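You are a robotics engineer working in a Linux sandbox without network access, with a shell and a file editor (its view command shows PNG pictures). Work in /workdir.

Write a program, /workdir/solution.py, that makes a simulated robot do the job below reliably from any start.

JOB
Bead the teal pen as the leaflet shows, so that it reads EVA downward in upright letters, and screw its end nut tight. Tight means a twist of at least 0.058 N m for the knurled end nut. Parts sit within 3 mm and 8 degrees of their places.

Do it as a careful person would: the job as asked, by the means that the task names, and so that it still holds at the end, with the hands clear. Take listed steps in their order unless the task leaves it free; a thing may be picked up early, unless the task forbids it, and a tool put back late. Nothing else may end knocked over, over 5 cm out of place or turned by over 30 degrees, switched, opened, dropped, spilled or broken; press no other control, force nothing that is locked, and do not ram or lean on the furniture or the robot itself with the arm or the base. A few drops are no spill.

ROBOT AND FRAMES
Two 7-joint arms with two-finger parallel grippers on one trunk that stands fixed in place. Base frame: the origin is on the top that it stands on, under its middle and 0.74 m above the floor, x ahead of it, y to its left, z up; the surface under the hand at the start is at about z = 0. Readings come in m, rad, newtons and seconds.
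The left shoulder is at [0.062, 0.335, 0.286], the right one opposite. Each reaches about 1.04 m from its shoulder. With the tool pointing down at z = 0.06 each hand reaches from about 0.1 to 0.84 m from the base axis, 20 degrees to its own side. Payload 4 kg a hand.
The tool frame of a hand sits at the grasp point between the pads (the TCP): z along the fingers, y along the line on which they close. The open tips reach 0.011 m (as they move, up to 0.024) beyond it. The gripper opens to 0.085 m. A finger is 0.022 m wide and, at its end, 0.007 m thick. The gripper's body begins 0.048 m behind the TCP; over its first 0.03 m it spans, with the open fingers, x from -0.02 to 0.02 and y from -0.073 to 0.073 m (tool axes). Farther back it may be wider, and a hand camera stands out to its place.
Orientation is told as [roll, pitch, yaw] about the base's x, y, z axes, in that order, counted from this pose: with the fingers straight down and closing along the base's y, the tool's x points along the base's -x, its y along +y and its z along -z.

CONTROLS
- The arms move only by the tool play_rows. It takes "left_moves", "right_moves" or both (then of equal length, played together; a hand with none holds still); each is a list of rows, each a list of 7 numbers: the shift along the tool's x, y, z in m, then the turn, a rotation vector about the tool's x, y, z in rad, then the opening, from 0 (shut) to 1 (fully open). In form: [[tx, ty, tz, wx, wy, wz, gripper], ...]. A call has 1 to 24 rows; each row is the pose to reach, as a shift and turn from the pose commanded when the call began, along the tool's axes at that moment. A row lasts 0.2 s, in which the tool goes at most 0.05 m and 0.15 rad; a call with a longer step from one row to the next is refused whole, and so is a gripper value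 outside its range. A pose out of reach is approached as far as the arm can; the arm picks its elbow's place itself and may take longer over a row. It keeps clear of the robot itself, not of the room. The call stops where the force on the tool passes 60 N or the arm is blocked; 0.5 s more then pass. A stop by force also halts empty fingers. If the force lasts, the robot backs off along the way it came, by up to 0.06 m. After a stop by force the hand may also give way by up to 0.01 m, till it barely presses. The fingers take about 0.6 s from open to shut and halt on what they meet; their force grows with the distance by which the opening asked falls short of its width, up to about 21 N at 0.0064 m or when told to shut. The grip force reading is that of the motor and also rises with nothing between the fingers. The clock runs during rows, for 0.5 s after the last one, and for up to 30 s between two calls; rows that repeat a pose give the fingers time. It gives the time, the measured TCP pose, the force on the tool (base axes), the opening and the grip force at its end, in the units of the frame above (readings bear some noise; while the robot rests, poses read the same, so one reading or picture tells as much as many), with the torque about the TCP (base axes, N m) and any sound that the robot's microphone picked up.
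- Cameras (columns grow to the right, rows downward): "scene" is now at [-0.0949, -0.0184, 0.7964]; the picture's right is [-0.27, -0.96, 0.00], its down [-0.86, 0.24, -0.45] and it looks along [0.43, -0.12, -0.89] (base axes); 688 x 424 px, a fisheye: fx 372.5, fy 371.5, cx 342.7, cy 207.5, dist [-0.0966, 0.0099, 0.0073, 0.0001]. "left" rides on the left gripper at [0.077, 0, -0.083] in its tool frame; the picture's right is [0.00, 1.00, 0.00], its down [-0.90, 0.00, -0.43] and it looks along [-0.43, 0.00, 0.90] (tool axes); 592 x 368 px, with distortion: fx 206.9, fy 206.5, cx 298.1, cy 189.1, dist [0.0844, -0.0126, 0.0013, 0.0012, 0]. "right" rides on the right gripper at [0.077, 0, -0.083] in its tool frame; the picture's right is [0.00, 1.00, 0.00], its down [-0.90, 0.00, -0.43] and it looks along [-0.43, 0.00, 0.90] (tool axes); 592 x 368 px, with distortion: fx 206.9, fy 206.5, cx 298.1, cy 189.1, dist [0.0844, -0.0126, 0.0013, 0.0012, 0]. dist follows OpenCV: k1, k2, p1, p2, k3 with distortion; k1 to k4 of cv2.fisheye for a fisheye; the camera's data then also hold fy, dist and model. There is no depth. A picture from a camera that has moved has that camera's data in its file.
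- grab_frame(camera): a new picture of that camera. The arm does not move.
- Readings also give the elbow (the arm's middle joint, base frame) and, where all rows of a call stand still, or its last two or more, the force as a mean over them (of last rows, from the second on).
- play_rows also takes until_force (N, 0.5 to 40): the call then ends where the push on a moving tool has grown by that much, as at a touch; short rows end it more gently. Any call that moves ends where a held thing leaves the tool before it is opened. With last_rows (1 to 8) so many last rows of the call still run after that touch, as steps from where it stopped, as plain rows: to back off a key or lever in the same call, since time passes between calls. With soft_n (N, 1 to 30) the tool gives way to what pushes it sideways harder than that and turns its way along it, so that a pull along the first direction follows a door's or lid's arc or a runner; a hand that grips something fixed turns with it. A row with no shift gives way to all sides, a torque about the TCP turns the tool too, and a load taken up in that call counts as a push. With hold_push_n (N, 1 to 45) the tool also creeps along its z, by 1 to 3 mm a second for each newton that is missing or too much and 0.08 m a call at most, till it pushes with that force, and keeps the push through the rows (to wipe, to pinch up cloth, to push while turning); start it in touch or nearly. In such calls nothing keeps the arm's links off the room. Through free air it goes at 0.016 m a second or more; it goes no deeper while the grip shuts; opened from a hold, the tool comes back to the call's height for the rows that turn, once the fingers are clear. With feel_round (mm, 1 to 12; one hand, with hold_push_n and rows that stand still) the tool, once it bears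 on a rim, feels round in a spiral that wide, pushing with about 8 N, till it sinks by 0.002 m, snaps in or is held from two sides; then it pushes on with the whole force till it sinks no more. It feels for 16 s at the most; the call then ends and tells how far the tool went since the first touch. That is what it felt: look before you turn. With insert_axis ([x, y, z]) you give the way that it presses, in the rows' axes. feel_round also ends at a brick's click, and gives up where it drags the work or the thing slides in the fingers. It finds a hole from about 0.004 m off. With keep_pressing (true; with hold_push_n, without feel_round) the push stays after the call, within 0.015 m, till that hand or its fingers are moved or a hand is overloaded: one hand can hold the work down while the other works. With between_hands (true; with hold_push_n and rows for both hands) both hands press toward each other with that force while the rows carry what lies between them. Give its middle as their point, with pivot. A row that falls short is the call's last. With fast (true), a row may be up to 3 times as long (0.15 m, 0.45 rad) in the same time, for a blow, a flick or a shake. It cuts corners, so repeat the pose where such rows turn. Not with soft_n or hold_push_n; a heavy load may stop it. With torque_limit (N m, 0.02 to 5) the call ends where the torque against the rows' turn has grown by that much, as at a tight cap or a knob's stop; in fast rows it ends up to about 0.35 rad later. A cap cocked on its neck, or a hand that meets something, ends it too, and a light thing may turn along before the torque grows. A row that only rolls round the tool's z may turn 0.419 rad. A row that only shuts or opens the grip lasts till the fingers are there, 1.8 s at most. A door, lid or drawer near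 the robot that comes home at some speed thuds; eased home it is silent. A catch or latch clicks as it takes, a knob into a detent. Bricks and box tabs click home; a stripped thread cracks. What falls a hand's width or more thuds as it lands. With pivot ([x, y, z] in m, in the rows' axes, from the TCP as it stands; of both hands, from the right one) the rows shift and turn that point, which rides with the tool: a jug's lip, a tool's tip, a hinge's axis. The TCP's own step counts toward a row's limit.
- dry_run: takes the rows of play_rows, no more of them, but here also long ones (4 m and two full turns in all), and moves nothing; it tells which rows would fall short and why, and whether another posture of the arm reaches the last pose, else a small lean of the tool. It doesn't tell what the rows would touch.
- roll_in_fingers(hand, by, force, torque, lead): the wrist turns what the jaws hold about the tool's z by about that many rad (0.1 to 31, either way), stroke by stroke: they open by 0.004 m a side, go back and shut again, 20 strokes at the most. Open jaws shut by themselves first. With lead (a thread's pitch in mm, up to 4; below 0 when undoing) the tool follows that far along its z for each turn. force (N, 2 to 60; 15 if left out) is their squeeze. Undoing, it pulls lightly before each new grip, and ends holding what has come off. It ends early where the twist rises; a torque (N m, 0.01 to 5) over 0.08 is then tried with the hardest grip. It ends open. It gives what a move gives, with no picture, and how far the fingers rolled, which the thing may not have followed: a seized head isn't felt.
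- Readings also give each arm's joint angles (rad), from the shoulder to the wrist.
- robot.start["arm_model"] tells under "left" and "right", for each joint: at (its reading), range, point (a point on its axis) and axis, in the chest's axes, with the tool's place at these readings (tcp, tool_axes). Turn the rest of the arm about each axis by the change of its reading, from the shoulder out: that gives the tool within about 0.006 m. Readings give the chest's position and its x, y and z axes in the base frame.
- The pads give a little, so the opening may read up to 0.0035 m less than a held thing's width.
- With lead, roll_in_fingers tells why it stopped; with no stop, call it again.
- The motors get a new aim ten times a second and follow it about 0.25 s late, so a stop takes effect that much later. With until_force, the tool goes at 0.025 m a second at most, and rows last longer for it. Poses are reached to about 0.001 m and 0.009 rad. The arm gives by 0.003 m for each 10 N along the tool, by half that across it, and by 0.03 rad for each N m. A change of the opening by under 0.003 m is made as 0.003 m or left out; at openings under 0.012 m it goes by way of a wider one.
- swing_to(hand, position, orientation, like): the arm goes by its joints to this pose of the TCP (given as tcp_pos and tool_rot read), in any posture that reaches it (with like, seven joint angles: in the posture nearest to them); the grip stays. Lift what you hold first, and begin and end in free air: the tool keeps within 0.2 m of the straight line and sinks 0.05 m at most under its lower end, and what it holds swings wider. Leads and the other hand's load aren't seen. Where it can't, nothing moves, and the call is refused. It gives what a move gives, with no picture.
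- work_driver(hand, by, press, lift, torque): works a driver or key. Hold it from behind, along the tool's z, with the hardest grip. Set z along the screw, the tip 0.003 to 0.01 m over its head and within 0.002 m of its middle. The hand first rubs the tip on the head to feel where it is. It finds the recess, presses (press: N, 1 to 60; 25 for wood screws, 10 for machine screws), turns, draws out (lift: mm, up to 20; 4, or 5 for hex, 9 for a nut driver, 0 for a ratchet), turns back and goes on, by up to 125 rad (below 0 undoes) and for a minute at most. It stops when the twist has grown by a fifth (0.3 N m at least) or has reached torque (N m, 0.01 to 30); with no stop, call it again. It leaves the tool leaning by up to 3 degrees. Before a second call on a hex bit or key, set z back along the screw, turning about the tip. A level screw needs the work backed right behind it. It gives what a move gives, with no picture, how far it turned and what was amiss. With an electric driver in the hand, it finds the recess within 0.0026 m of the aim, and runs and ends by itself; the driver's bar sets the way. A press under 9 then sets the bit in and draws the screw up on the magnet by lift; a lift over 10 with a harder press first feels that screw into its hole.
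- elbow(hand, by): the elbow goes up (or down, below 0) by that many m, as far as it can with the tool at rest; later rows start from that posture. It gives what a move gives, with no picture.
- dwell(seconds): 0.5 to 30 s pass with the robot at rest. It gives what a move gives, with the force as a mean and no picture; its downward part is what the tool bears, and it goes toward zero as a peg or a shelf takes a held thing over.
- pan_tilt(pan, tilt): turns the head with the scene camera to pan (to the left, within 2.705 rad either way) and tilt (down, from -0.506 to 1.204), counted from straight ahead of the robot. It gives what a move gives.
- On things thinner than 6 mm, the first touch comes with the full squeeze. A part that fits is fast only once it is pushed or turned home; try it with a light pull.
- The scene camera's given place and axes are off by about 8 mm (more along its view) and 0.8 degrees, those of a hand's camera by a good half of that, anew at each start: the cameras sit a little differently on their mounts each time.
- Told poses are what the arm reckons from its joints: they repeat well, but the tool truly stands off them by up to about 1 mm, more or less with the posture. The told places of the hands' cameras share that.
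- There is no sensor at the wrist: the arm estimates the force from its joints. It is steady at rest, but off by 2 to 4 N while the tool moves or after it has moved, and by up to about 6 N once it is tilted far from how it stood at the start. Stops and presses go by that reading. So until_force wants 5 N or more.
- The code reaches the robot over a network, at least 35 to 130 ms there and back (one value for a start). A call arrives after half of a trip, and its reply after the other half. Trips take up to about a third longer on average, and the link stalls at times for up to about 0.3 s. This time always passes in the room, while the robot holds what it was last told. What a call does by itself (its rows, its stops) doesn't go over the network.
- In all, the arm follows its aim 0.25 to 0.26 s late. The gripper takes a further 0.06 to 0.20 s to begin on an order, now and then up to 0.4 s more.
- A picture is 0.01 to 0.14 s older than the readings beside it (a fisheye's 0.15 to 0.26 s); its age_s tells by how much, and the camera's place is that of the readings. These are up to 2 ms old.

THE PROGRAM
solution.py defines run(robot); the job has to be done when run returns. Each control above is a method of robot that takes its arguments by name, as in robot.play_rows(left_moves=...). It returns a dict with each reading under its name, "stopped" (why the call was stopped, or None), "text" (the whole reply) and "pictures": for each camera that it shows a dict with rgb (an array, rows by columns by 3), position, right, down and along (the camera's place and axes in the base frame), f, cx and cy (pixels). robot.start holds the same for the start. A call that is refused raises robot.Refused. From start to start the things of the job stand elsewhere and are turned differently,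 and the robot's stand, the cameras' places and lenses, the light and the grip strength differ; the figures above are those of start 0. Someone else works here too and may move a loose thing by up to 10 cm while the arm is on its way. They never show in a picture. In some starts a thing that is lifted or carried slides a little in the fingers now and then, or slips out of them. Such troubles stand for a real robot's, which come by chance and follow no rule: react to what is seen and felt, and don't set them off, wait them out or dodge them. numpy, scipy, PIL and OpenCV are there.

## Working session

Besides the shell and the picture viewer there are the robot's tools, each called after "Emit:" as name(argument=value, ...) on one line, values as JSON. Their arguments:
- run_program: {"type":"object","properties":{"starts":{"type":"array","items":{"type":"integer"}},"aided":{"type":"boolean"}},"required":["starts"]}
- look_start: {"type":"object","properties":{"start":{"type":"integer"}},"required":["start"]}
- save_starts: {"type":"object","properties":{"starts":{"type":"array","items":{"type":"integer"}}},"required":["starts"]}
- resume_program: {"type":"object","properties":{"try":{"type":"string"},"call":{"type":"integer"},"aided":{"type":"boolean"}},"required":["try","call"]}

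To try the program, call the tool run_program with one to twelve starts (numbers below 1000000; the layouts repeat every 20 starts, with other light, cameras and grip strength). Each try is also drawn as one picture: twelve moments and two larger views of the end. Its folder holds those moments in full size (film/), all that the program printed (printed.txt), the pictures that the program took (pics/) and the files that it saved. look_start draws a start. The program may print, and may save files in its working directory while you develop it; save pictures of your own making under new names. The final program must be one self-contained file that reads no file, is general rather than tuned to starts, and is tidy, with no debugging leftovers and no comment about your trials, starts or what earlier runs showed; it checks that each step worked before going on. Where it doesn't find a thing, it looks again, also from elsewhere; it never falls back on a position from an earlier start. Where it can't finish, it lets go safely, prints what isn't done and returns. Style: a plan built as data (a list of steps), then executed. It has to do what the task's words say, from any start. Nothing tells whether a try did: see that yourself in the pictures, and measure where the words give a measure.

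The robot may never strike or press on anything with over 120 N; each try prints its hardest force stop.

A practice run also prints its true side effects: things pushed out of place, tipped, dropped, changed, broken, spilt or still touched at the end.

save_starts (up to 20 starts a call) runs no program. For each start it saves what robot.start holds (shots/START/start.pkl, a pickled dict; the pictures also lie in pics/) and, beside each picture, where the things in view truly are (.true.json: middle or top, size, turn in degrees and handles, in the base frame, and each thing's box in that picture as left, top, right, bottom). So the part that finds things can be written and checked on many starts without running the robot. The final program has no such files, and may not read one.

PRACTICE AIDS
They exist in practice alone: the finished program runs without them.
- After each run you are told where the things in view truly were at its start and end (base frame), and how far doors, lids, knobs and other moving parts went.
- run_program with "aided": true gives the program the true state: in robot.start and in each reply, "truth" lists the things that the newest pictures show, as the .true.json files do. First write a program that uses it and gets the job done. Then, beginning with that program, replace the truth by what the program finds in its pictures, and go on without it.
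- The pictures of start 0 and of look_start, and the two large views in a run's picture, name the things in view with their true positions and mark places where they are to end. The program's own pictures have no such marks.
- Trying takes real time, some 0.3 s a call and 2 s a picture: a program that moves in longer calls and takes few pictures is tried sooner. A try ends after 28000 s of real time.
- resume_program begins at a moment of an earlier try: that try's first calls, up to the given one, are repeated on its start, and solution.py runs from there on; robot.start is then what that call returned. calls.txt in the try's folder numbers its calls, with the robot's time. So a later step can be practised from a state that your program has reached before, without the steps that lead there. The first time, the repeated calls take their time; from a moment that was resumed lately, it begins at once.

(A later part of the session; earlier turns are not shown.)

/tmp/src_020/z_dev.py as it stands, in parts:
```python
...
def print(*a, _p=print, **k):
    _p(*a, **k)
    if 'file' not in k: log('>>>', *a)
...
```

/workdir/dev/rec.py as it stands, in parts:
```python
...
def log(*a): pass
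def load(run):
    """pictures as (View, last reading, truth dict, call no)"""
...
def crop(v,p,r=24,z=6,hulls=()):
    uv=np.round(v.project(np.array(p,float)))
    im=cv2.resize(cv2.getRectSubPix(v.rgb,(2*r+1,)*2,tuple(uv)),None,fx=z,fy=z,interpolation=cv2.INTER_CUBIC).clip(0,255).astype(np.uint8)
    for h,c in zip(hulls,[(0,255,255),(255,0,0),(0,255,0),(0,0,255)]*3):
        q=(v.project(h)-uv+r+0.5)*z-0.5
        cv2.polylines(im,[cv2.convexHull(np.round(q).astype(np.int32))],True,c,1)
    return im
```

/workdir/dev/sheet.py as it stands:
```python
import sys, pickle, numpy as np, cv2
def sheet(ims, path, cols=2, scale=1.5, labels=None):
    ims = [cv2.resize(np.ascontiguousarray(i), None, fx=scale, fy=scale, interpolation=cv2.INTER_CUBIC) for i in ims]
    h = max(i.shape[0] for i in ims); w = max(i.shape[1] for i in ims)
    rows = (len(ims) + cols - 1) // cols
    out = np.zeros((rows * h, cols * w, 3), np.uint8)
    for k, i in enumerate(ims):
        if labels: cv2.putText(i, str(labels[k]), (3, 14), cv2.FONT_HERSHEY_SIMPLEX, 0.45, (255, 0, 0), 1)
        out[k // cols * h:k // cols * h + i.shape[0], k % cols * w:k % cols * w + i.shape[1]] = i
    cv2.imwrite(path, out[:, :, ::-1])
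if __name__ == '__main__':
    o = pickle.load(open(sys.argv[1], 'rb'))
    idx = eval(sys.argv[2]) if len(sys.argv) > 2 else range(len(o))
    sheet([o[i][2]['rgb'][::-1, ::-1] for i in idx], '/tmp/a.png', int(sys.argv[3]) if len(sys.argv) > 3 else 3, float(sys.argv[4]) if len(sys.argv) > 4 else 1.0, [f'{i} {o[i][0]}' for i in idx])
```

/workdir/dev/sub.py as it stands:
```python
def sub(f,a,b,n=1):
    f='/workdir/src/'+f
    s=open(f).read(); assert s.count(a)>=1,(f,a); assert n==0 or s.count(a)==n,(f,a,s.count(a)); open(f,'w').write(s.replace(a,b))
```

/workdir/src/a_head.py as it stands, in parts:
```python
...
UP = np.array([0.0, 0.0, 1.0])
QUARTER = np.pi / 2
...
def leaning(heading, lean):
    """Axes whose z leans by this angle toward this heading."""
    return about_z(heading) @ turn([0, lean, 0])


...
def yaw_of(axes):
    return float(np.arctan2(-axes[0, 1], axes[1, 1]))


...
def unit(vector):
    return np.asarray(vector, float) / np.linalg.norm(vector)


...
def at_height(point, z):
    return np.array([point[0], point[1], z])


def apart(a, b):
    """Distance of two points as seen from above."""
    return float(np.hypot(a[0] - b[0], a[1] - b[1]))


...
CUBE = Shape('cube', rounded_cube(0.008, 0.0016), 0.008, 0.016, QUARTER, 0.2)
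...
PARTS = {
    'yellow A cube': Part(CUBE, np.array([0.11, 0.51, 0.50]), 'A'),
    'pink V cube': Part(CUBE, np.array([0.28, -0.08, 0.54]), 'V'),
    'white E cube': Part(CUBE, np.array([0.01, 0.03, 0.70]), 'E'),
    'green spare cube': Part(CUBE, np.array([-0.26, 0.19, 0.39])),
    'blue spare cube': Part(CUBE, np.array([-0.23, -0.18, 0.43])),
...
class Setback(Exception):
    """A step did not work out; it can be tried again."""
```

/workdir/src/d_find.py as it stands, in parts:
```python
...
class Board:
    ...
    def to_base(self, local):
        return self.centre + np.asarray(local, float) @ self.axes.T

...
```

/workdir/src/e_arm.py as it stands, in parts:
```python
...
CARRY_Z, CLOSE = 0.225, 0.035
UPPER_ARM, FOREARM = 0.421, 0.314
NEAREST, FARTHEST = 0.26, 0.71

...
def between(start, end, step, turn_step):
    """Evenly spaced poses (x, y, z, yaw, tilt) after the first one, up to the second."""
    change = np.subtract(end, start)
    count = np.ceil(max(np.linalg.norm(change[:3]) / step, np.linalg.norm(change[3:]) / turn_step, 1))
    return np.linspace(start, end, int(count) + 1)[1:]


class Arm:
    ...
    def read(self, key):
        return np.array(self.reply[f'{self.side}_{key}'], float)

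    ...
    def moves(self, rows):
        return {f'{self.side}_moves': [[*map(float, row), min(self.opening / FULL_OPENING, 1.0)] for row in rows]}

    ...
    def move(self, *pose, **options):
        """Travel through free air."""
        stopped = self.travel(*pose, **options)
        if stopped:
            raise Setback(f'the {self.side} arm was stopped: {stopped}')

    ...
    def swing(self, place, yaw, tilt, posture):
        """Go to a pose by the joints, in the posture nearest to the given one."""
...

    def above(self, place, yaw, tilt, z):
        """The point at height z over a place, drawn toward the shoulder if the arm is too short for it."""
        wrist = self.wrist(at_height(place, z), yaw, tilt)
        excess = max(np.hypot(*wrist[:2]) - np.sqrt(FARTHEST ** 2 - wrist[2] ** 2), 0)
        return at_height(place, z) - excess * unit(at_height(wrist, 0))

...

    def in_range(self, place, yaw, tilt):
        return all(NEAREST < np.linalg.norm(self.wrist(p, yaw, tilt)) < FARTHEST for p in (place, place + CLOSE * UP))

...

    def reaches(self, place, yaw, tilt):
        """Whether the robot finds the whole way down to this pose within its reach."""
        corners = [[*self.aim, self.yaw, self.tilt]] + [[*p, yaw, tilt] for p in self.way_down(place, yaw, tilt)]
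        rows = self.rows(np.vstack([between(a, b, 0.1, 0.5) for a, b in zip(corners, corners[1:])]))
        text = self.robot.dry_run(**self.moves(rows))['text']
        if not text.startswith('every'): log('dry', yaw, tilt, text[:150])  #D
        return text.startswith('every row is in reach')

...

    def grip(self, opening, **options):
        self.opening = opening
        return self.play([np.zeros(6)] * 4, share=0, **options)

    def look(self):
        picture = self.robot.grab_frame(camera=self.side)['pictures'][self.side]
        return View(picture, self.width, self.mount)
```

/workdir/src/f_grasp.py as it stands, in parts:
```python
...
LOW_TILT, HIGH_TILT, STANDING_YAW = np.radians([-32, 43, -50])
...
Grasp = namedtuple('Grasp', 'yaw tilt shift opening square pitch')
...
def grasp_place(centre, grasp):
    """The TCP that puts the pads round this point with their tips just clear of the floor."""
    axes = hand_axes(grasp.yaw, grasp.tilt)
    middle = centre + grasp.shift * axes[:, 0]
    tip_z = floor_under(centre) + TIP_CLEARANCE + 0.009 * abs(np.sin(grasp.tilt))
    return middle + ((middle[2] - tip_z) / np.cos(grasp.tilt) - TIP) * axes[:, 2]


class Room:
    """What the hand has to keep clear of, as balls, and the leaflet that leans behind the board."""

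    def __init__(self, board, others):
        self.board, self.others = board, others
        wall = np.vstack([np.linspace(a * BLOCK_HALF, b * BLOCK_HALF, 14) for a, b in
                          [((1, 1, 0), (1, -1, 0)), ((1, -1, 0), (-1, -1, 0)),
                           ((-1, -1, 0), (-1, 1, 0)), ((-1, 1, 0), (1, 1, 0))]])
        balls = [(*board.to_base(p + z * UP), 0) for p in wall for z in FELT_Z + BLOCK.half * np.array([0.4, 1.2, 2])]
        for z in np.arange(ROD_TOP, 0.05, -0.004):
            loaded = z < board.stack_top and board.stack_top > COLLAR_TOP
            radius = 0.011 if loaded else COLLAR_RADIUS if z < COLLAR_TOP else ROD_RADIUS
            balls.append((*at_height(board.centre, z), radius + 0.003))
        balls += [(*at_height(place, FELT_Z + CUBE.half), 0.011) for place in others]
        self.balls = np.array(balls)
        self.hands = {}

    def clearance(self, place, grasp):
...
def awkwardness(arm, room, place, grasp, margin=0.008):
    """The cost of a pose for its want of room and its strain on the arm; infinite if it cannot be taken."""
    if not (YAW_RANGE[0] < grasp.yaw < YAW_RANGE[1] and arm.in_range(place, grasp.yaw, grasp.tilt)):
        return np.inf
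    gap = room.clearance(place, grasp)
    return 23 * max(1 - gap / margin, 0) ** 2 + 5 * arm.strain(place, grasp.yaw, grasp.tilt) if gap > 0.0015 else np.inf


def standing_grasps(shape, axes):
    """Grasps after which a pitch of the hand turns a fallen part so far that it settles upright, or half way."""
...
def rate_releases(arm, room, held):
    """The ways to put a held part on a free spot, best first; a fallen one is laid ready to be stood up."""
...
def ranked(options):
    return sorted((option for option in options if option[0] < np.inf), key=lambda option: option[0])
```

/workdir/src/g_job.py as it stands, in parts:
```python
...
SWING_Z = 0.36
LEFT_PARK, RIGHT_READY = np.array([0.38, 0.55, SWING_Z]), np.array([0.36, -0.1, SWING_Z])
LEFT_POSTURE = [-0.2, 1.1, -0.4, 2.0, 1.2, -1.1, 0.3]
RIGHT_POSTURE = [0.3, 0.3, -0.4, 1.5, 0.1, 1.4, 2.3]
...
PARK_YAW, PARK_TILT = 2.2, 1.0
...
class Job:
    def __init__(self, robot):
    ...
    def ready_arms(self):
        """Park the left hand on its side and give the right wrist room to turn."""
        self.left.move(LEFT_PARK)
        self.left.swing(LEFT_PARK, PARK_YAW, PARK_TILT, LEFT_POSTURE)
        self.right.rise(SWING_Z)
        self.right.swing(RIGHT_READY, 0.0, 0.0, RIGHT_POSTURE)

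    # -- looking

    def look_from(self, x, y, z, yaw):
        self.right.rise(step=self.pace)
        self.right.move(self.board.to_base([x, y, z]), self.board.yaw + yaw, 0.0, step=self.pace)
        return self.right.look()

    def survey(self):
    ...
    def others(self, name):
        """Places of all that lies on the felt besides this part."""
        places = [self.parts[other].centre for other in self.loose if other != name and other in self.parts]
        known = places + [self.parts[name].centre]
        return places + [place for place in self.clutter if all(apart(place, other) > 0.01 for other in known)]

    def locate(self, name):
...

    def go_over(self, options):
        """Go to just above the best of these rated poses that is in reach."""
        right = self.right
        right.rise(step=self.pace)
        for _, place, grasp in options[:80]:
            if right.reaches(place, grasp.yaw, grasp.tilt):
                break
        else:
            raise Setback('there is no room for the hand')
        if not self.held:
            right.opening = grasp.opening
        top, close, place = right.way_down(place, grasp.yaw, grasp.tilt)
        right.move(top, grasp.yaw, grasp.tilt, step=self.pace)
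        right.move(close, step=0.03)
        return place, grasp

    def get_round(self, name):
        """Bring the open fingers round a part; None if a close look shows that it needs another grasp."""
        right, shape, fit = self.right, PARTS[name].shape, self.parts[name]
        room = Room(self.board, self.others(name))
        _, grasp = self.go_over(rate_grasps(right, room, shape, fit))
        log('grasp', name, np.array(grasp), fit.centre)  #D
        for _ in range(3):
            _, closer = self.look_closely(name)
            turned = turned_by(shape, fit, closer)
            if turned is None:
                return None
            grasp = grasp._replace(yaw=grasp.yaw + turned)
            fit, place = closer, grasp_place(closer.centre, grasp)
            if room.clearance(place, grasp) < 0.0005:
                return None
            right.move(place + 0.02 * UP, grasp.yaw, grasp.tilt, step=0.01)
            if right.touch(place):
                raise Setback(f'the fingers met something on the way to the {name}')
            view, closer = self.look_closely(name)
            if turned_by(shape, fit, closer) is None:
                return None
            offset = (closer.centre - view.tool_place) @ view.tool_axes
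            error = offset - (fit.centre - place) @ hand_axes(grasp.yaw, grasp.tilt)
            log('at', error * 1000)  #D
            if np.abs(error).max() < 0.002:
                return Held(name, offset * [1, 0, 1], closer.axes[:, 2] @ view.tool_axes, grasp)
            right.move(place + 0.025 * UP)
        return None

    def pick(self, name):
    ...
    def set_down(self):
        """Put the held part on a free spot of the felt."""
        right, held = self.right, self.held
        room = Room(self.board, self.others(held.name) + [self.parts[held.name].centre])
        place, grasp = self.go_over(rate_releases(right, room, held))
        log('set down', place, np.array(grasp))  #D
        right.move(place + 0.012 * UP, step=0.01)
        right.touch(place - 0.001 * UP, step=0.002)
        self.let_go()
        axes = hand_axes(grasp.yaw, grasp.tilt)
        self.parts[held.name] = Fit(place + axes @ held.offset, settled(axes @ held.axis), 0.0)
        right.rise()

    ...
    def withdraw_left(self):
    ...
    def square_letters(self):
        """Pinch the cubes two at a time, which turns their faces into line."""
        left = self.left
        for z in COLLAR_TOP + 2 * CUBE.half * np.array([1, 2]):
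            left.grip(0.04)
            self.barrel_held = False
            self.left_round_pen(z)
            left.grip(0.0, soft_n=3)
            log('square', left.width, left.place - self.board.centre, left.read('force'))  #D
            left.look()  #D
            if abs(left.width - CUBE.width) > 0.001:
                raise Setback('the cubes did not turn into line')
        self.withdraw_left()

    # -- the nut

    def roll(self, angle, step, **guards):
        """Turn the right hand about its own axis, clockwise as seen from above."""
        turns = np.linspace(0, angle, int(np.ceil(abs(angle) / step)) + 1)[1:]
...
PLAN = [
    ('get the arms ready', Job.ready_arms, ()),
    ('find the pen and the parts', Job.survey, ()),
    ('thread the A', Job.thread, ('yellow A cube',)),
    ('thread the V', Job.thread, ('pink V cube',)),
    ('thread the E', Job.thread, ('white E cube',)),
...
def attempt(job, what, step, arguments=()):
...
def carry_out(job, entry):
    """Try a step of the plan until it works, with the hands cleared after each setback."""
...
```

```bash
cd /workdir; f(){ grep -v "block\|stock\| at \[\|hole\|letter" runs/022_start$1/log.txt | cut -c1-170; }; f 66 | grep -v "dry" | sed -n '/STAND/,$p' | head -70; f 66 | grep dry | awk '{print $5,$6,$13,$14,$15,$16,$17,$18,$19,$20,$21,$22,$23,$24}' | cut -c1-100| tail -5
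```

```text
c87 p18 t146 STAND end nut
c92 p19 t153 grasp end nut [-0.52 0.00 0.00 0.03 1.00 0.00] [0.3417 0.1699 0.0195]
c93 p20 t153 nut 2.051 2.054
c93 p20 t153 close 2.051 misfit 0.5426 moved [1.07 -1.09] [-0 0]
c96 p21 t156 nut 2.058 2.105
c96 p21 t156 close 2.058 misfit 1.649 moved [0.0107 -0.0151] [-0 0]
c97 p21 t158 shut 0.0137 [0.70 0.40 1.40]
c99 p22 t161 held 2.317 [0.00 0.18 0.82] 0.0137
c102 p22 t165 set down [0.2846 0.1411 0.0384] [-0.78 0.00 0.00 0.03 1.00 0.00]
c106 p22 t172 STAND purple bead
c111 p23 t178 grasp purple bead [-0.52 0.00 0.00 0.04 1.00 0.00] [0.2548 0.1665 0.021]
c112 p24 t178 close 2.052 misfit 0.02705 moved [0.044 -0.4146] [-123.26 90.00]
c116 p24 t183 grasp purple bead [-0.5236 0 0 0.038 0 0] [0.2548 0.166 0.022]
c117 p25 t183 close 2.066 misfit 0.1054 moved [0.142 0.1558] [-123.26 90.00]
c120 p26 t186 close 2.197 misfit 0.6016 moved [-0.4632 0.2771] [121.40 72.00]
c125 p26 t191 grasp purple bead [-0.5236 0 0 0.038 0 0] [0.2545 0.1665 0.022]
c126 p27 t191 close 2.066 misfit 0.05549 moved [0.4451 -0.1821] [121.40 72.00]
c129 p28 t194 close 2.192 misfit 0.4987 moved [-0.1647 0.0718] [121.40 72.00]
c130 p28 t196 shut 0.0192 [0.60 -0.80 0.80]
c134 p28 t203 set down [0.3454 0.1706 0.0407] [-0.5212 0 0 0.038 0 0]
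c143 p29 t218 grasp purple bead [-1.01 -0.56 0.00 0.04 0.00 1.31] [0.3449 0.1714 0.021]
c144 p30 t218 close 2.064 misfit 3.199 moved [-0.09 1.45] [122.73 76.00]
c147 p31 t221 close 2.196 misfit 5.427 moved [0.89 -1.48] [137.53 80.00]
c149 p32 t222 close 2.124 misfit 2.645 moved [-0.92 1.09] [126.82 76.00]
c152 p33 t225 close 2.132 misfit 2.479 moved [-0.3186 0.2557] [143.18 76.00]
c153 p33 t227 shut 0.0192 [-3.10 0.00 -0.50]
c157 p33 t235 set down [0.2648 0.1609 0.0389] [-0.78 0.75 0.00 0.04 0.00 1.31]
c166 p34 t250 grasp purple bead [-0.52 0.00 0.00 0.04 1.00 0.00] [0.2555 0.1718 0.021]
c167 p35 t250 close 2.452 misfit 0.1477 moved [0.104 0.1688] [-0 0]
c170 p36 t252 close 2.581 misfit 0.5637 moved [-0.2121 0.1305] [-0 0]
c171 p36 t254 shut 0.0203 [1.40 0.50 1.10]
c173 p37 t257 held 4.042 [-0.00 0.39 -1.60] 0.0203
c176 p37 t261 set down [0.3452 0.1707 0.0382] [-0.52 0.00 0.00 0.04 1.00 0.00]
c180 p37 t268 STAND white E cube
c185 p38 t275 grasp white E cube [-1.45 0.60 0.00 0.04 0.00 0.00] [0.3343 -0.1129 0.02]
c186 p39 t275 close 3.18 misfit 0.7506 moved [0.591 -0.4386] [84.62 0.00]
c189 p40 t278 close 3.135 misfit 1.791 moved [-0.1399 0.0337] [84.60 0.00]
c190 p40 t280 shut 0.016 [1.90 -1.00 3.10]
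c194 p40 t287 set down [0.3866 -0.1955 0.0397] [-0.5212 0.6 0 0.036 0 0]
c203 p41 t300 grasp white E cube [-0.52 0.00 0.00 0.03 1.00 0.00] [0.3732 -0.1874 0.02]
c204 p42 t300 close 2.661 misfit 1.581 moved [0.0041 0.3474] [64.20 0.00]
c207 p43 t303 close 2.547 misfit 6.729 moved [0.2359 0.1472] [63.68 0.00]
c208 p43 t305 shut 0.016 [0.00 -0.20 2.10]
c210 p44 t308 held 3.802 [0 0.2214 0.6887] 0.016
c213 p44 t315 set down [0.2544 0.171 0.0384] [-0.52 0.00 0.00 0.03 1.00 0.00]
c217 p44 t322 STAND yellow A cube
c222 p45 t329 grasp yellow A cube [-0.77 0.00 0.00 0.03 1.00 0.00] [0.2871 0.0807 0.02]
c223 p46 t329 close 2.756 misfit 2.275 moved [0.73 -0.41] [-41.99 90.00]
c228 p46 t338 grasp yellow A cube [-3.87 -0.56 0.00 0.03 0.00 1.31] [0.2879 0.0803 0.02]
c229 p47 t338 close 2.41 misfit 3.392 moved [0.0361 -0.1329] [-46.73 90.00]
c232 p48 t341 close 2.478 misfit 6.043 moved [0.001 -0.1361] [-47.97 90.00]
c233 p48 t343 shut 0.016 [1.90 0.70 3.10]
c237 p48 t352 set down [0.3646 -0.2082 0.0387] [-3.92 0.75 0.00 0.03 0.00 1.31]
c247 p49 t371 grasp yellow A cube [-0.76 0.00 0.00 0.03 1.00 0.00] [0.3735 -0.2175 0.02]
c248 p50 t371 close 2.879 misfit 2.275 moved [0.1776 0.4294] [46.78 0.00]
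c251 p51 t374 close 2.78 misfit 6.147 moved [-0.1874 0.2127] [46.88 0.00]
c252 p51 t376 shut 0.016 [-0.50 -0.50 2.10]
c254 p52 t379 held 3.526 [0 0.3693 -0.0917] 0.016
c334 p52 t379 >>> clear: there is no room for the hand
c336 p53 t390 real 716.1
-1.307 0 3, 4, 5, 6, 7 (row 3: joint 1 at its end
-0.783 0 3, 4, 5, 6, 7 (row 3: joint 1 at its end
-3.401 0 4, 5, 6, 7, 8, 9 (row 4: joint 1 at its
-0.5212 0 3, 4, 5, 6, 7 (row 3: joint 1 at its end
-1.045 0 3, 4, 5, 6, 7 (row 3: joint 1 at its end
```

```bash
cd /workdir; cat > /tmp/b.py <<'E'
exec(open('/workdir/dev/rec.py').read())
import re
ims=[];lab=[];out=[]
for run,mx in [('022_start61',7),('022_start66',6),('022_start77',9),('022_start64',8),('020_start72',2),('020_start78',4)]:
    P,rec=load(run)
    L=open(f'runs/{run}/log.txt').read()
    ps=[int(x) for x in re.findall(r'p(\d+) t\d+ nut ',L)]
    for n,i in enumerate(ps):
        v,last,T,c=P[i]; t=T.get('knurled')
        if not t: continue
        out.append((run,i,v,t))
        if n<mx:
            ims.append(crop(v,np.array(t['centre']),18,5)); lab.append(f"{run[-2:]}/{i} t{t['tilt']} y{t['yaw']:.0f}")
print(t)
sheet(ims,'/tmp/s.png',8,1,lab)
E
python3 /tmp/b.py
```

```text
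{'name': 'knurled end nut', 'centre': [0.396, -0.24, 0.02], 'size': [0.014, 0.014, 0.015], 'yaw': -153.0, 'tilt': 0, 'foot_top_z': [0.012, 0.027]}
```

View /tmp/s.png

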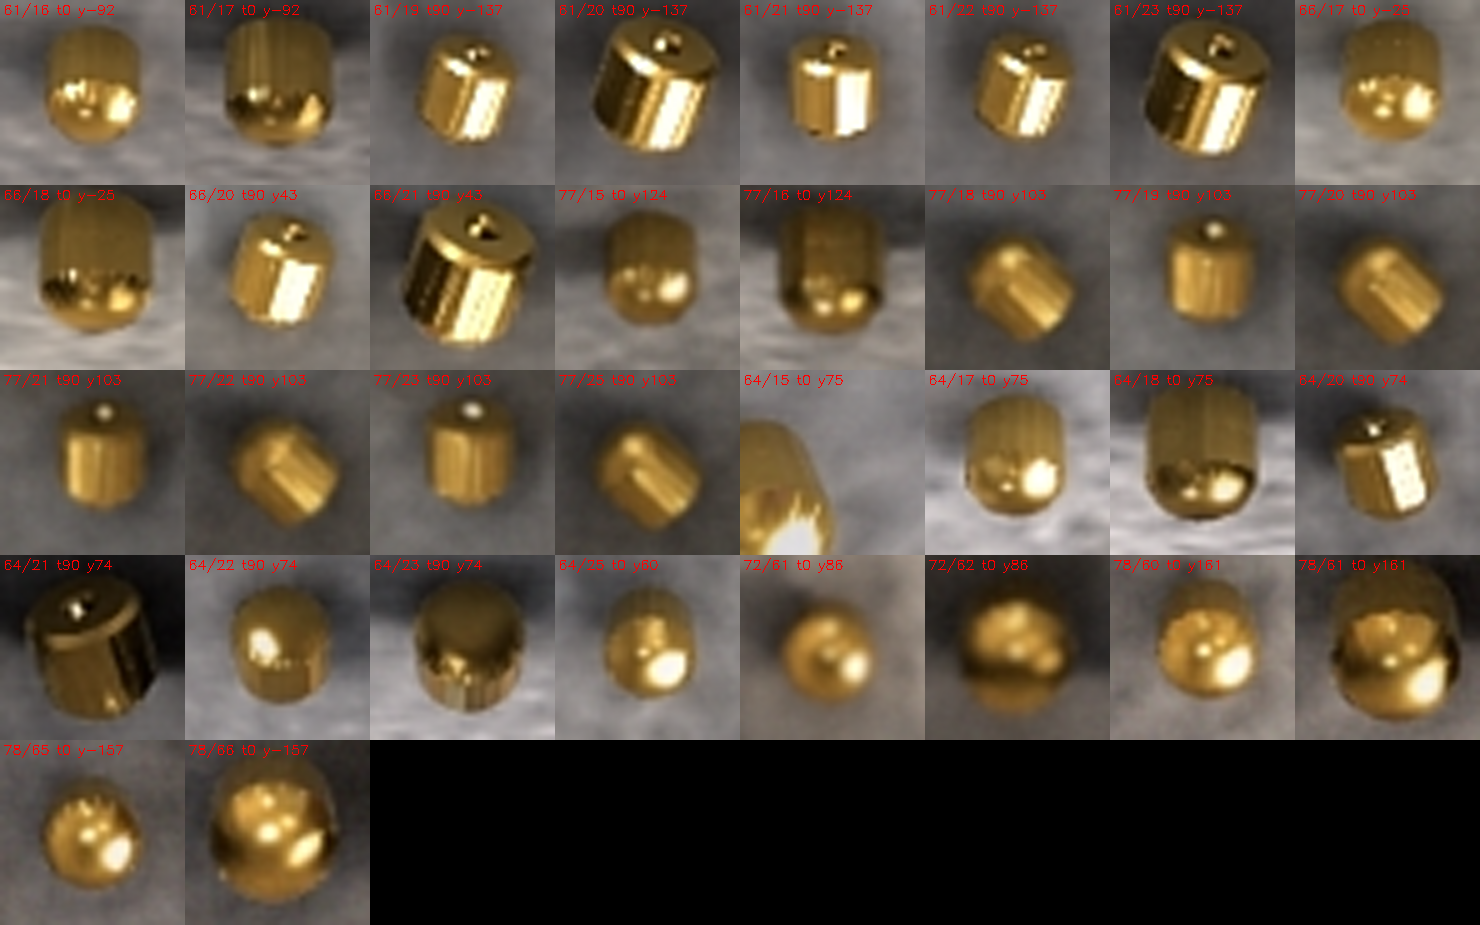

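```bash
cd /workdir; cat > /tmp/a.py <<'E'
exec(open('/workdir/dev/rec.py').read())
P,rec=load('022_start66')
for i in range(222,256):
    k,kw,r=rec[i-1]
    if 'right_elbow' in r and k!='dry_run': print(i,np.round(r['right_tcp_pos'],2),np.round(r['right_tool_rot'],2),np.round(r['right_elbow'],2),np.round(r['right_joint angles'],2))
print(rec[260][2]['text'][:600])
for run in ['022_start61','022_start64','022_start66','022_start77','020_start64','020_start68','020_start72','020_start75','020_start78']:
    P,rec=load(run)
    Q=np.array([r['right_joint angles'] for k,kw,r in rec[4:] if 'right_elbow' in r]); E=np.array([r['right_elbow'] for k,kw,r in rec[4:] if 'right_elbow' in r])
    print(run,Q.min(0),Q.max(0),'elbow y',E[:,1].min().round(2),'z',E[:,2].min().round(2))
E
python3 /tmp/a.py
```

```text
222 [0.29 0.08 0.07] [-0.    0.   -0.76] [ 0.25 -0.14  0.61] [ 0.81  0.71 -0.39  1.73  0.36  0.78  1.  ]
224 [0.29 0.08 0.23] [ 0.    0.   -0.76] [ 0.21 -0.2   0.66] [ 0.76  0.49 -0.46  1.54  0.23  1.16  1.11]
226 [0.29 0.08 0.22] [ 0.   -0.28 -2.32] [ 0.21 -0.12  0.62] [ 0.96  0.65 -0.09  1.24 -0.01  1.53 -0.22]
227 [0.3  0.07 0.22] [-0.   -0.56  2.4 ] [ 0.21 -0.2   0.66] [ 0.78  0.49  0.14  1.66 -0.67  1.21 -1.07]
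228 [0.3  0.07 0.07] [ 0.   -0.56  2.41] [ 0.28 -0.15  0.6 ] [ 0.72  0.74  0.06  1.8  -0.8   0.89 -0.79]
230 [0.3  0.07 0.06] [-0.   -0.56  2.33] [ 0.28 -0.15  0.59] [ 0.71  0.75  0.04  1.85 -0.87  0.8  -0.78]
231 [0.3  0.07 0.04] [-0.   -0.56  2.33] [ 0.29 -0.14  0.58] [ 0.7   0.8   0.03  1.86 -0.9   0.77 -0.74]
233 [0.3  0.07 0.04] [-0.   -0.56  2.33] [ 0.29 -0.14  0.58] [ 0.7   0.8   0.03  1.86 -0.9   0.77 -0.74]
234 [0.3  0.07 0.23] [-0.   -0.56  2.33] [ 0.2  -0.2   0.66] [ 0.78  0.46  0.15  1.7  -0.69  1.16 -1.12]
236 [ 0.36 -0.21  0.22] [0.   0.75 2.36] [ 0.08 -0.22  0.69] [ 1.42  0.27  0.45  2.2   0.76  1.01 -2.26]
237 [ 0.36 -0.21  0.07] [0.   0.75 2.36] [ 0.11 -0.05  0.6 ] [ 1.41  0.73  0.5   2.32  0.92  0.52 -2.68]
238 [ 0.36 -0.21  0.05] [0.   0.75 2.36] [ 0.11 -0.02  0.57] [ 1.43  0.82  0.52  2.32  0.95  0.44 -2.74]
239 [ 0.36 -0.21  0.04] [0.   0.75 2.36] [ 0.1  -0.01  0.55] [ 1.47  0.88  0.58  2.32  0.92  0.37 -2.72]
240 [ 0.36 -0.21  0.04] [0.   0.75 2.36] [ 0.1  -0.01  0.55] [ 1.47  0.88  0.58  2.32  0.92  0.37 -2.72]
241 [ 0.36 -0.21  0.23] [0.   0.75 2.36] [ 0.08 -0.21  0.69] [ 1.47  0.28  0.51  2.19  0.74  1.   -2.25]
242 [ 0.35 -0.14  0.25] [ 0.    0.38 -1.96] [ 0.23 -0.54  0.6 ] [ 2.23 -0.72  1.21  2.18  0.75  0.96 -0.15]
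243 [ 0.34 -0.07  0.27] [-0.  0.  0.] [ 0.39 -0.38  0.54] [ 2.97 -0.92  1.29  1.77  0.88  1.67  1.42]
246 [ 0.37 -0.22  0.23] [ 0.    0.   -0.76] [ 0.32 -0.53  0.55] [ 2.46 -0.91  1.3   2.    0.87  1.51  0.99]
247 [ 0.37 -0.22  0.07] [-0.    0.   -0.76] [ 0.39 -0.52  0.48] [ 2.59 -1.12  1.64  2.22  1.23  1.26  0.78]
249 [ 0.37 -0.22  0.06] [-0.    0.   -0.76] [ 0.39 -0.51  0.46] [ 2.6  -1.15  1.67  2.24  1.28  1.24  0.76]
250 [ 0.37 -0.22  0.04] [-0.    0.   -0.76] [ 0.4  -0.51  0.45] [ 2.62 -1.18  1.72  2.25  1.35  1.22  0.73]
252 [ 0.37 -0.22  0.04] [-0.    0.   -0.76] [ 0.4  -0.51  0.45] [ 2.62 -1.18  1.72  2.25  1.35  1.22  0.73]
253 [ 0.37 -0.22  0.23] [-0.    0.   -0.76] [ 0.32 -0.53  0.55] [ 2.46 -0.9   1.31  2.    0.86  1.5   1.  ]
right hand would fall short: row 3, 4, 5, 6, 7 (row 3: joint 1 at its end (1 is at the shoulder); short by 0.045 m and 0.035 rad; another posture of the arm reaches the last pose)
022_start61 [-0.15  0.08 -1.67  0.63 -0.66  0.26 -1.53] [1.43 1.23 0.14 2.04 0.97 1.84 2.55] elbow y -0.39 z 0.43
022_start64 [ 0.02  0.14 -0.74  0.56 -0.45  0.34 -0.74] [1.36 1.25 0.27 2.25 0.56 2.01 2.72] elbow y -0.33 z 0.42
022_start66 [-0.35 -1.18 -0.86  0.55 -0.9   0.21 -2.74] [2.97 1.21 1.72 2.33 1.35 1.91 2.56] elbow y -0.54 z 0.44
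022_start77 [-0.46  0.19 -1.77  0.76 -0.18  0.39 -2.99] [1.35 1.46 0.4  2.43 2.31 1.9  2.51] elbow y -0.48 z 0.34
020_start64 [ 0.22  0.17 -0.8   1.18 -0.55  0.46 -2.29] [1.47 0.9  1.05 2.06 0.43 1.47 2.45] elbow y -0.31 z 0.55
020_start68 [-0.66  0.06 -1.1   1.06 -1.35  0.35 -1.2 ] [1.11 1.04 0.42 2.41 0.83 1.59 3.08] elbow y -0.53 z 0.5
020_start72 [-0.3   0.1  -1.3   0.57 -0.32  0.39 -2.39] [1.24 1.18 0.58 2.34 0.85 1.96 2.48] elbow y -0.37 z 0.45
020_start75 [ 0.11  0.22 -0.97  0.88 -0.12  0.28 -1.13] [1.11 1.01 0.23 2.15 0.78 1.62 2.19] elbow y -0.32 z 0.51
020_start78 [-0.55  0.12 -1.3   1.38 -0.87  0.3  -2.41] [1.31 0.8  0.92 2.38 0.66 1.47 2.73] elbow y -0.49 z 0.58
```

```bash
cd /workdir; python3 - <<'E'
exec(open('/workdir/dev/sub.py').read())
s=open('/workdir/src/e_arm.py').read()
a=s.index('    def above(self'); b=s.index('    def in_range')
s=s[:a]+'''    def above(self, place, yaw, tilt, z=CARRY_Z):
        """The point at height z over a place, shifted to where the arm is neither folded nor too short."""
        wrist = self.wrist(at_height(place, z), yaw, tilt)
        out = np.hypot(*wrist[:2])
        shift = np.clip(out, FOLDED, np.sqrt(FARTHEST ** 2 - wrist[2] ** 2)) - out
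        return at_height(place, z) + shift * unit(at_height(wrist, 0))

    def way_down(self, place, yaw, tilt):
        """The poses on the way to a place: over the pen with the fingers down, then leaning, close by and there."""
        leans = [0.0, tilt] if tilt else [0.0]
        return np.array([[*self.above(place, yaw, lean), yaw, lean] for lean in leans]
                        + [[*point, yaw, tilt] for point in (place + CLOSE * UP, place)])

'''+s[b:]
a=s.index('    def reaches(self'); b=s.index('    def grip(')
s=s[:a]+'''    def reaches(self, way):
        """Whether the robot finds this whole way within its reach."""
        corners = [[*self.aim, self.yaw, self.tilt], *way]
        rows = self.rows(np.vstack([between(a, b, 0.12, 0.6) for a, b in zip(corners, corners[1:])]))
        text = self.robot.dry_run(**self.moves(rows))['text']
        if not text.startswith('every'): log('dry', way[-1], text[22:150])  #D
        return text.startswith('every row is in reach')

    def rise(self, z=CARRY_Z, step=0.04):
        """Go up to this height and point the fingers down."""
        start = self.aim
        if start[2] < z - 0.002:
            top = self.above(start, self.yaw, self.tilt, z)
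            if apart(top, start) > 0.001:
                self.move(at_height(start, min(start[2] + CLOSE, z)), step=step)
            self.move(top, step=step)
        if abs(self.tilt) > 0.05:
            self.move(self.above(start, self.yaw, 0.0, self.aim[2]), self.yaw, 0.0, step=step)

'''+s[b:]
s=s.replace('NEAREST, FARTHEST = 0.26, 0.71','NEAREST, FOLDED, FARTHEST = 0.26, 0.32, 0.71')
open('/workdir/src/e_arm.py','w').write(s)

sub('f_grasp.py','''    def __init__(self, board, others):
        self.board, self.others = board, others
''','''    def __init__(self, board, others, shoulder):
        self.board, self.others = board, others
''')
sub('f_grasp.py','''        self.balls = np.array(balls)
''','''        balls += [(*shoulder + z * UP, 0.09) for z in np.arange(-0.2, 0.21, 0.05)]
        self.balls = np.array(balls)
''')
sub('f_grasp.py','''What the hand has to keep clear of, as balls, and the leaflet that leans behind the board.''','''What the hand has to keep clear of: the pen, the other parts, the other arm's shoulder, trunk and leaflet.''')

s=open('/workdir/src/g_job.py').read()
a=s.index('    def go_over('); b=s.index('    def get_round')
s=s[:a]+'''    def room(self, others):
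        return Room(self.board, others, self.left.shoulder)

    def go_over(self, room, options):
        """Go to just above the best of these rated poses to which the way is free and in reach."""
        right = self.right
        right.rise(step=self.pace)
        for _, place, grasp in options[:60]:
            way = right.way_down(place, grasp.yaw, grasp.tilt)
            if all(room.clearance(p[:3], grasp) > 0.0015 for p in np.linspace(*way[-3:-1], 8)) and right.reaches(way):
                break
        else:
            raise Setback('there is no room for the hand')
        if not self.held:
            right.opening = grasp.opening
        for pose in way[:-1]:
            right.move(pose[:3], *pose[3:], step=self.pace)
        return place, grasp

'''+s[b:]
open('/workdir/src/g_job.py','w').write(s)
sub('g_job.py','''        room = Room(self.board, self.others(name))
        _, grasp = self.go_over(rate_grasps(right, room, shape, fit))''','''        room = self.room(self.others(name))
        _, grasp = self.go_over(room, rate_grasps(right, room, shape, fit))''')
sub('g_job.py','''        room = Room(self.board, self.others(held.name) + [self.parts[held.name].centre])
        place, grasp = self.go_over(rate_releases(right, room, held))''','''        room = self.room(self.others(held.name) + [self.parts[held.name].centre])
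        place, grasp = self.go_over(room, rate_releases(right, room, held))''')
sub('g_job.py','''        self.right.rise(step=self.pace)
        self.right.move(self.board.to_base([x, y, z]), self.board.yaw + yaw, 0.0, step=self.pace)
        return self.right.look()
''','''        right, yaw = self.right, self.board.yaw + yaw
        right.rise(step=self.pace)
        right.move(right.above(self.board.to_base([x, y, 0]), yaw, 0.0, z), yaw, 0.0, step=self.pace)
        return right.look()
''')
sub('g_job.py','''        self.left.swing(LEFT_PARK, PARK_YAW, PARK_TILT, LEFT_POSTURE)
        self.right.rise(SWING_Z)
''','''        self.left.swing(LEFT_PARK, PARK_YAW, PARK_TILT, LEFT_POSTURE)
        self.unwind_right()

    def unwind_right(self):
        self.right.rise(SWING_Z)
''')
sub('g_job.py','''        self.withdraw_left()
        if self.held:
            self.set_down()
''','''        self.withdraw_left()
        if np.abs(self.right.read('joint angles') - RIGHT_POSTURE)[:5].max() > 1.7:
            self.unwind_right()
        if self.held:
            self.set_down()
''')
E
cat > /tmp/lay2.py <<'E'
def lay_down(job,name):
    r=job.right; shape=PARTS[name].shape
    global rate_grasps
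    keep=rate_grasps
    def fake(arm,room,shape,fit):
        h=yaw_of(fit.axes) if shape is CUBE else 0.3
        gs=[g for k in np.arange(0,4,1 if shape is CUBE else 0.25) for g in standing_grasps(CUBE,leaning(h+k*QUARTER,QUARTER))]
        gs=[g._replace(opening=round(shape.width+0.018,3)) for g in gs]
        return ranked((awkwardness(arm,room,grasp_place(fit.centre,g),g)+abs(g.yaw-STANDING_YAW),grasp_place(fit.centre,g),g) for g in gs)
    rate_grasps=fake
    try:
        job.pick(name)
    finally: rate_grasps=keep
    job.set_down()
    log('LAID',name,np.degrees(yaw_of(job.parts[name].axes)))
def tour(job,name,tag):
    r=job.right
    job.locate(name); fit=job.parts[name]; room=job.room(job.others(name))
    for yaw in np.radians(np.arange(0,-181,-22.5)):
        g=Grasp(yaw,0.0,0,0.032,True,0); place=grasp_place(fit.centre,g)
        if room.clearance(place,g)<0.003: continue
        if apart(r.aim,place)>0.01 or abs(r.yaw-yaw)>0.5: job.go_over(room,[(0,place,g)])
        else: r.move(place+CLOSE*UP,yaw,0.0)
        r.look(); log('TOUR',tag,name[:1],np.degrees(yaw))
def run(robot):
    job=Job(robot)
    for e in PLAN[:2]: carry_out(job,e)
    attempt(job,'tour',tour,('end nut','up'))
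    for name in ['end nut','purple bead']:
        for _ in range(3):
            if attempt(job,'lay',lay_down,(name,)): break
            attempt(job,'clear',Job.clear_hands)
        attempt(job,'tour',tour,(name,'lying'))
E
python3 dev/exp.py /tmp/lay2.py
```

```text
(no output)
```

Emit:
run_program(starts=[64,77,61,72,53,78], aided=true)

```text
start 64: the program ran to its end; ended at 350 s after 270 calls; force stops 0; side effects: none; picture: runs/023_start64/film.png
truly, at the start (base frame, m): yellow letter cube middle [0.434, -0.161, 0.02], turned 138.0 degrees; pink letter cube middle [0.457, -0.082, 0.02], turned -81.0 degrees; white letter cube middle [0.368, -0.103, 0.02], turned -148.0 degrees; purple focal bead middle [0.267, 0.188, 0.021], turned -121.0 degrees; knurled end nut middle [0.263, 0.064, 0.02], turned 73.0 degrees; blue letter cube middle [0.415, -0.23, 0.02], turned -104.0 degrees; green letter cube middle [0.405, 0.11, 0.02], turned -82.0 degrees; teal pen middle [0.365, -0.02, 0.094], turned -90.0 degrees; leaflet middle [0.623, -0.02, 0.133], turned -90.0 degrees; grey project board middle [0.365, -0.02, 0.027], turned -90.0 degrees
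truly, at the end (base frame, m): yellow letter cube middle [0.434, -0.161, 0.02], turned 138.0 degrees; pink letter cube middle [0.457, -0.082, 0.02], turned -81.0 degrees; white letter cube middle [0.368, -0.103, 0.02], turned -148.0 degrees; purple focal bead middle [0.337, 0.163, 0.022], turned 10.0 degrees; knurled end nut middle [0.294, -0.025, 0.02], turned 69.0 degrees; green letter cube middle [0.405, 0.11, 0.02], turned -82.0 degrees; teal pen middle [0.365, -0.02, 0.094], turned -90.0 degrees; grey project board middle [0.365, -0.02, 0.027], turned -90.0 degrees; leaflet middle [0.623, -0.02, 0.133], turned -90.0 degrees; blue letter cube middle [0.415, -0.23, 0.02], turned -104.0 degrees
lay: the fingers did not get round the end nut
lay: the fingers did not get round the end nut
lay: the fingers did not get round the end nut

start 77: the program ran to its end; ended at 170 s after 135 calls; force stops 0; side effects: none; picture: runs/023_start77/film.png
truly, at the start (base frame, m): yellow letter cube middle [0.473, 0.041, 0.02], turned 27.0 degrees; pink letter cube middle [0.36, 0.295, 0.02], turned -151.0 degrees; white letter cube middle [0.465, 0.118, 0.02], turned -93.0 degrees; purple focal bead middle [0.314, 0.121, 0.021], turned -117.0 degrees; knurled end nut middle [0.265, -0.081, 0.02], turned 124.0 degrees; teal pen middle [0.365, 0.08, 0.094], turned -90.0 degrees; leaflet middle [0.623, 0.08, 0.133], turned -90.0 degrees; blue letter cube middle [0.415, -0.13, 0.02], turned -104.0 degrees; green letter cube middle [0.405, 0.21, 0.02], turned -82.0 degrees; grey project board middle [0.365, 0.08, 0.027], turned -90.0 degrees
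truly, at the end (base frame, m): yellow letter cube middle [0.473, 0.041, 0.02], turned 27.0 degrees; pink letter cube middle [0.36, 0.295, 0.02], turned -151.0 degrees; white letter cube middle [0.465, 0.118, 0.02], turned -93.0 degrees; purple focal bead middle [0.334, -0.134, 0.022], turned -57.0 degrees; knurled end nut middle [0.337, -0.072, 0.019], turned -106.0 degrees; blue letter cube middle [0.415, -0.13, 0.02], turned -104.0 degrees; teal pen middle [0.365, 0.08, 0.094], turned -90.0 degrees; grey project board middle [0.365, 0.08, 0.027], turned -90.0 degrees; leaflet middle [0.623, 0.08, 0.133], turned -90.0 degrees; green letter cube middle [0.405, 0.21, 0.02], turned -82.0 degrees

start 61: the program ran to its end; ended at 197 s after 139 calls; force stops 0; side effects: none; picture: runs/023_start61/film.png
truly, at the start (base frame, m): yellow letter cube middle [0.387, 0.105, 0.02], turned -149.0 degrees; pink letter cube middle [0.359, -0.136, 0.02], turned 61.0 degrees; white letter cube middle [0.285, -0.014, 0.02], turned -94.0 degrees; purple focal bead middle [0.256, 0.11, 0.021], turned 69.0 degrees; knurled end nut middle [0.213, 0.042, 0.02], turned -91.0 degrees; teal pen middle [0.315, -0.07, 0.094], turned -90.0 degrees; leaflet middle [0.583, -0.06, 0.133], turned -92.0 degrees; blue letter cube middle [0.365, -0.28, 0.02], turned -104.0 degrees; grey project board middle [0.315, -0.07, 0.027], turned -90.0 degrees; green letter cube middle [0.355, 0.06, 0.02], turned -82.0 degrees
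truly, at the end (base frame, m): yellow letter cube middle [0.387, 0.105, 0.02], turned -149.0 degrees; pink letter cube middle [0.359, -0.136, 0.02], turned 61.0 degrees; white letter cube middle [0.285, -0.014, 0.02], turned -94.0 degrees; purple focal bead middle [0.317, 0.11, 0.022], turned 59.0 degrees; knurled end nut middle [0.316, 0.167, 0.019], turned 44.0 degrees; green letter cube middle [0.355, 0.06, 0.02], turned -82.0 degrees; teal pen middle [0.315, -0.07, 0.094], turned -90.0 degrees; grey project board middle [0.315, -0.07, 0.027], turned -90.0 degrees; leaflet middle [0.583, -0.06, 0.133], turned -92.0 degrees; blue letter cube middle [0.365, -0.28, 0.02], turned -104.0 degrees

start 72: the program ran to its end; ended at 260 s after 211 calls; force stops 0; side effects: none; picture: runs/023_start72/film.png
truly, at the start (base frame, m): yellow letter cube middle [0.429, 0.058, 0.02], turned 84.0 degrees; pink letter cube middle [0.396, 0.128, 0.02], turned 68.0 degrees; white letter cube middle [0.364, 0.086, 0.02], turned -13.0 degrees; purple focal bead middle [0.266, 0.107, 0.021], turned 84.0 degrees; knurled end nut middle [0.293, -0.253, 0.02], turned 86.0 degrees; teal pen middle [0.365, 0.03, 0.094], turned -90.0 degrees; green letter cube middle [0.405, 0.16, 0.02], turned -82.0 degrees; leaflet middle [0.629, 0.049, 0.133], turned -92.0 degrees; blue letter cube middle [0.415, -0.18, 0.02], turned -104.0 degrees; grey project board middle [0.365, 0.03, 0.027], turned -90.0 degrees
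truly, at the end (base frame, m): yellow letter cube middle [0.429, 0.058, 0.02], turned 84.0 degrees; pink letter cube middle [0.396, 0.128, 0.02], turned 68.0 degrees; white letter cube middle [0.364, 0.086, 0.02], turned -13.0 degrees; purple focal bead middle [0.248, 0.035, 0.022], turned -143.0 degrees; knurled end nut middle [0.304, 0.178, 0.019], turned -135.0 degrees; teal pen middle [0.365, 0.03, 0.094], turned -90.0 degrees; grey project board middle [0.365, 0.03, 0.027], turned -90.0 degrees; green letter cube middle [0.405, 0.16, 0.02], turned -82.0 degrees; blue letter cube middle [0.415, -0.18, 0.02], turned -104.0 degrees; leaflet middle [0.629, 0.049, 0.133], turned -92.0 degrees
lay: the right arm was stopped: the held thing left the tool
lay: the purple bead is no longer where it was seen
lay: the right arm was stopped: the held thing left the tool
lay: the right arm was stopped: the held thing left the tool

start 53: the program ran to its end; ended at 190 s after 136 calls; force stops 0; side effects: none; picture: runs/023_start53/film.png
truly, at the start (base frame, m): yellow letter cube middle [0.445, -0.176, 0.02], turned 149.0 degrees; pink letter cube middle [0.345, -0.115, 0.02], turned 26.0 degrees; white letter cube middle [0.345, -0.004, 0.02], turned 98.0 degrees; purple focal bead middle [0.295, 0.079, 0.021], turned 139.0 degrees; knurled end nut middle [0.281, 0.132, 0.02], turned -70.0 degrees; teal pen middle [0.365, -0.07, 0.094], turned -90.0 degrees; green letter cube middle [0.405, 0.06, 0.02], turned -82.0 degrees; blue letter cube middle [0.415, -0.28, 0.02], turned -104.0 degrees; leaflet middle [0.628, -0.122, 0.133], turned -91.0 degrees; grey project board middle [0.365, -0.07, 0.027], turned -90.0 degrees
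truly, at the end (base frame, m): yellow letter cube middle [0.445, -0.176, 0.02], turned 149.0 degrees; pink letter cube middle [0.345, -0.115, 0.02], turned 26.0 degrees; white letter cube middle [0.345, -0.004, 0.02], turned 98.0 degrees; purple focal bead middle [0.305, 0.17, 0.022], turned 61.0 degrees; knurled end nut middle [0.362, 0.137, 0.019], turned 42.0 degrees; green letter cube middle [0.405, 0.06, 0.02], turned -82.0 degrees; teal pen middle [0.365, -0.07, 0.094], turned -90.0 degrees; grey project board middle [0.365, -0.07, 0.027], turned -90.0 degrees; leaflet middle [0.628, -0.122, 0.133], turned -91.0 degrees

start 78: the program ran to its end; ended at 192 s after 130 calls; force stops 0; side effects: none; picture: runs/023_start78/film.png
truly, at the start (base frame, m): yellow letter cube middle [0.359, -0.229, 0.02], turned 160.0 degrees; pink letter cube middle [0.374, 0.064, 0.02], turned 121.0 degrees; white letter cube middle [0.397, -0.237, 0.02], turned 71.0 degrees; purple focal bead middle [0.232, -0.251, 0.021], turned -74.0 degrees; knurled end nut middle [0.255, -0.072, 0.02], turned 161.0 degrees; leaflet middle [0.627, -0.081, 0.133], turned -90.0 degrees; green letter cube middle [0.405, 0.01, 0.02], turned -82.0 degrees; teal pen middle [0.365, -0.12, 0.094], turned -90.0 degrees; blue letter cube middle [0.415, -0.33, 0.02], turned -104.0 degrees; grey project board middle [0.365, -0.12, 0.027], turned -90.0 degrees
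truly, at the end (base frame, m): yellow letter cube middle [0.359, -0.229, 0.02], turned 160.0 degrees; pink letter cube middle [0.374, 0.064, 0.02], turned 121.0 degrees; white letter cube middle [0.397, -0.237, 0.02], turned 71.0 degrees; purple focal bead middle [0.232, -0.251, 0.021], turned -74.0 degrees; knurled end nut middle [0.307, 0.033, 0.019], turned -136.0 degrees; teal pen middle [0.365, -0.12, 0.094], turned -90.0 degrees; grey project board middle [0.365, -0.12, 0.027], turned -90.0 degrees; green letter cube middle [0.405, 0.01, 0.02], turned -82.0 degrees; leaflet middle [0.627, -0.081, 0.133], turned -90.0 degrees; blue letter cube middle [0.415, -0.33, 0.02], turned -104.0 degrees
lay: the purple bead is no longer where it was seen
lay: the purple bead is no longer where it was seen
lay: the purple bead is no longer where it was seen
tour: there is no room for the hand
```

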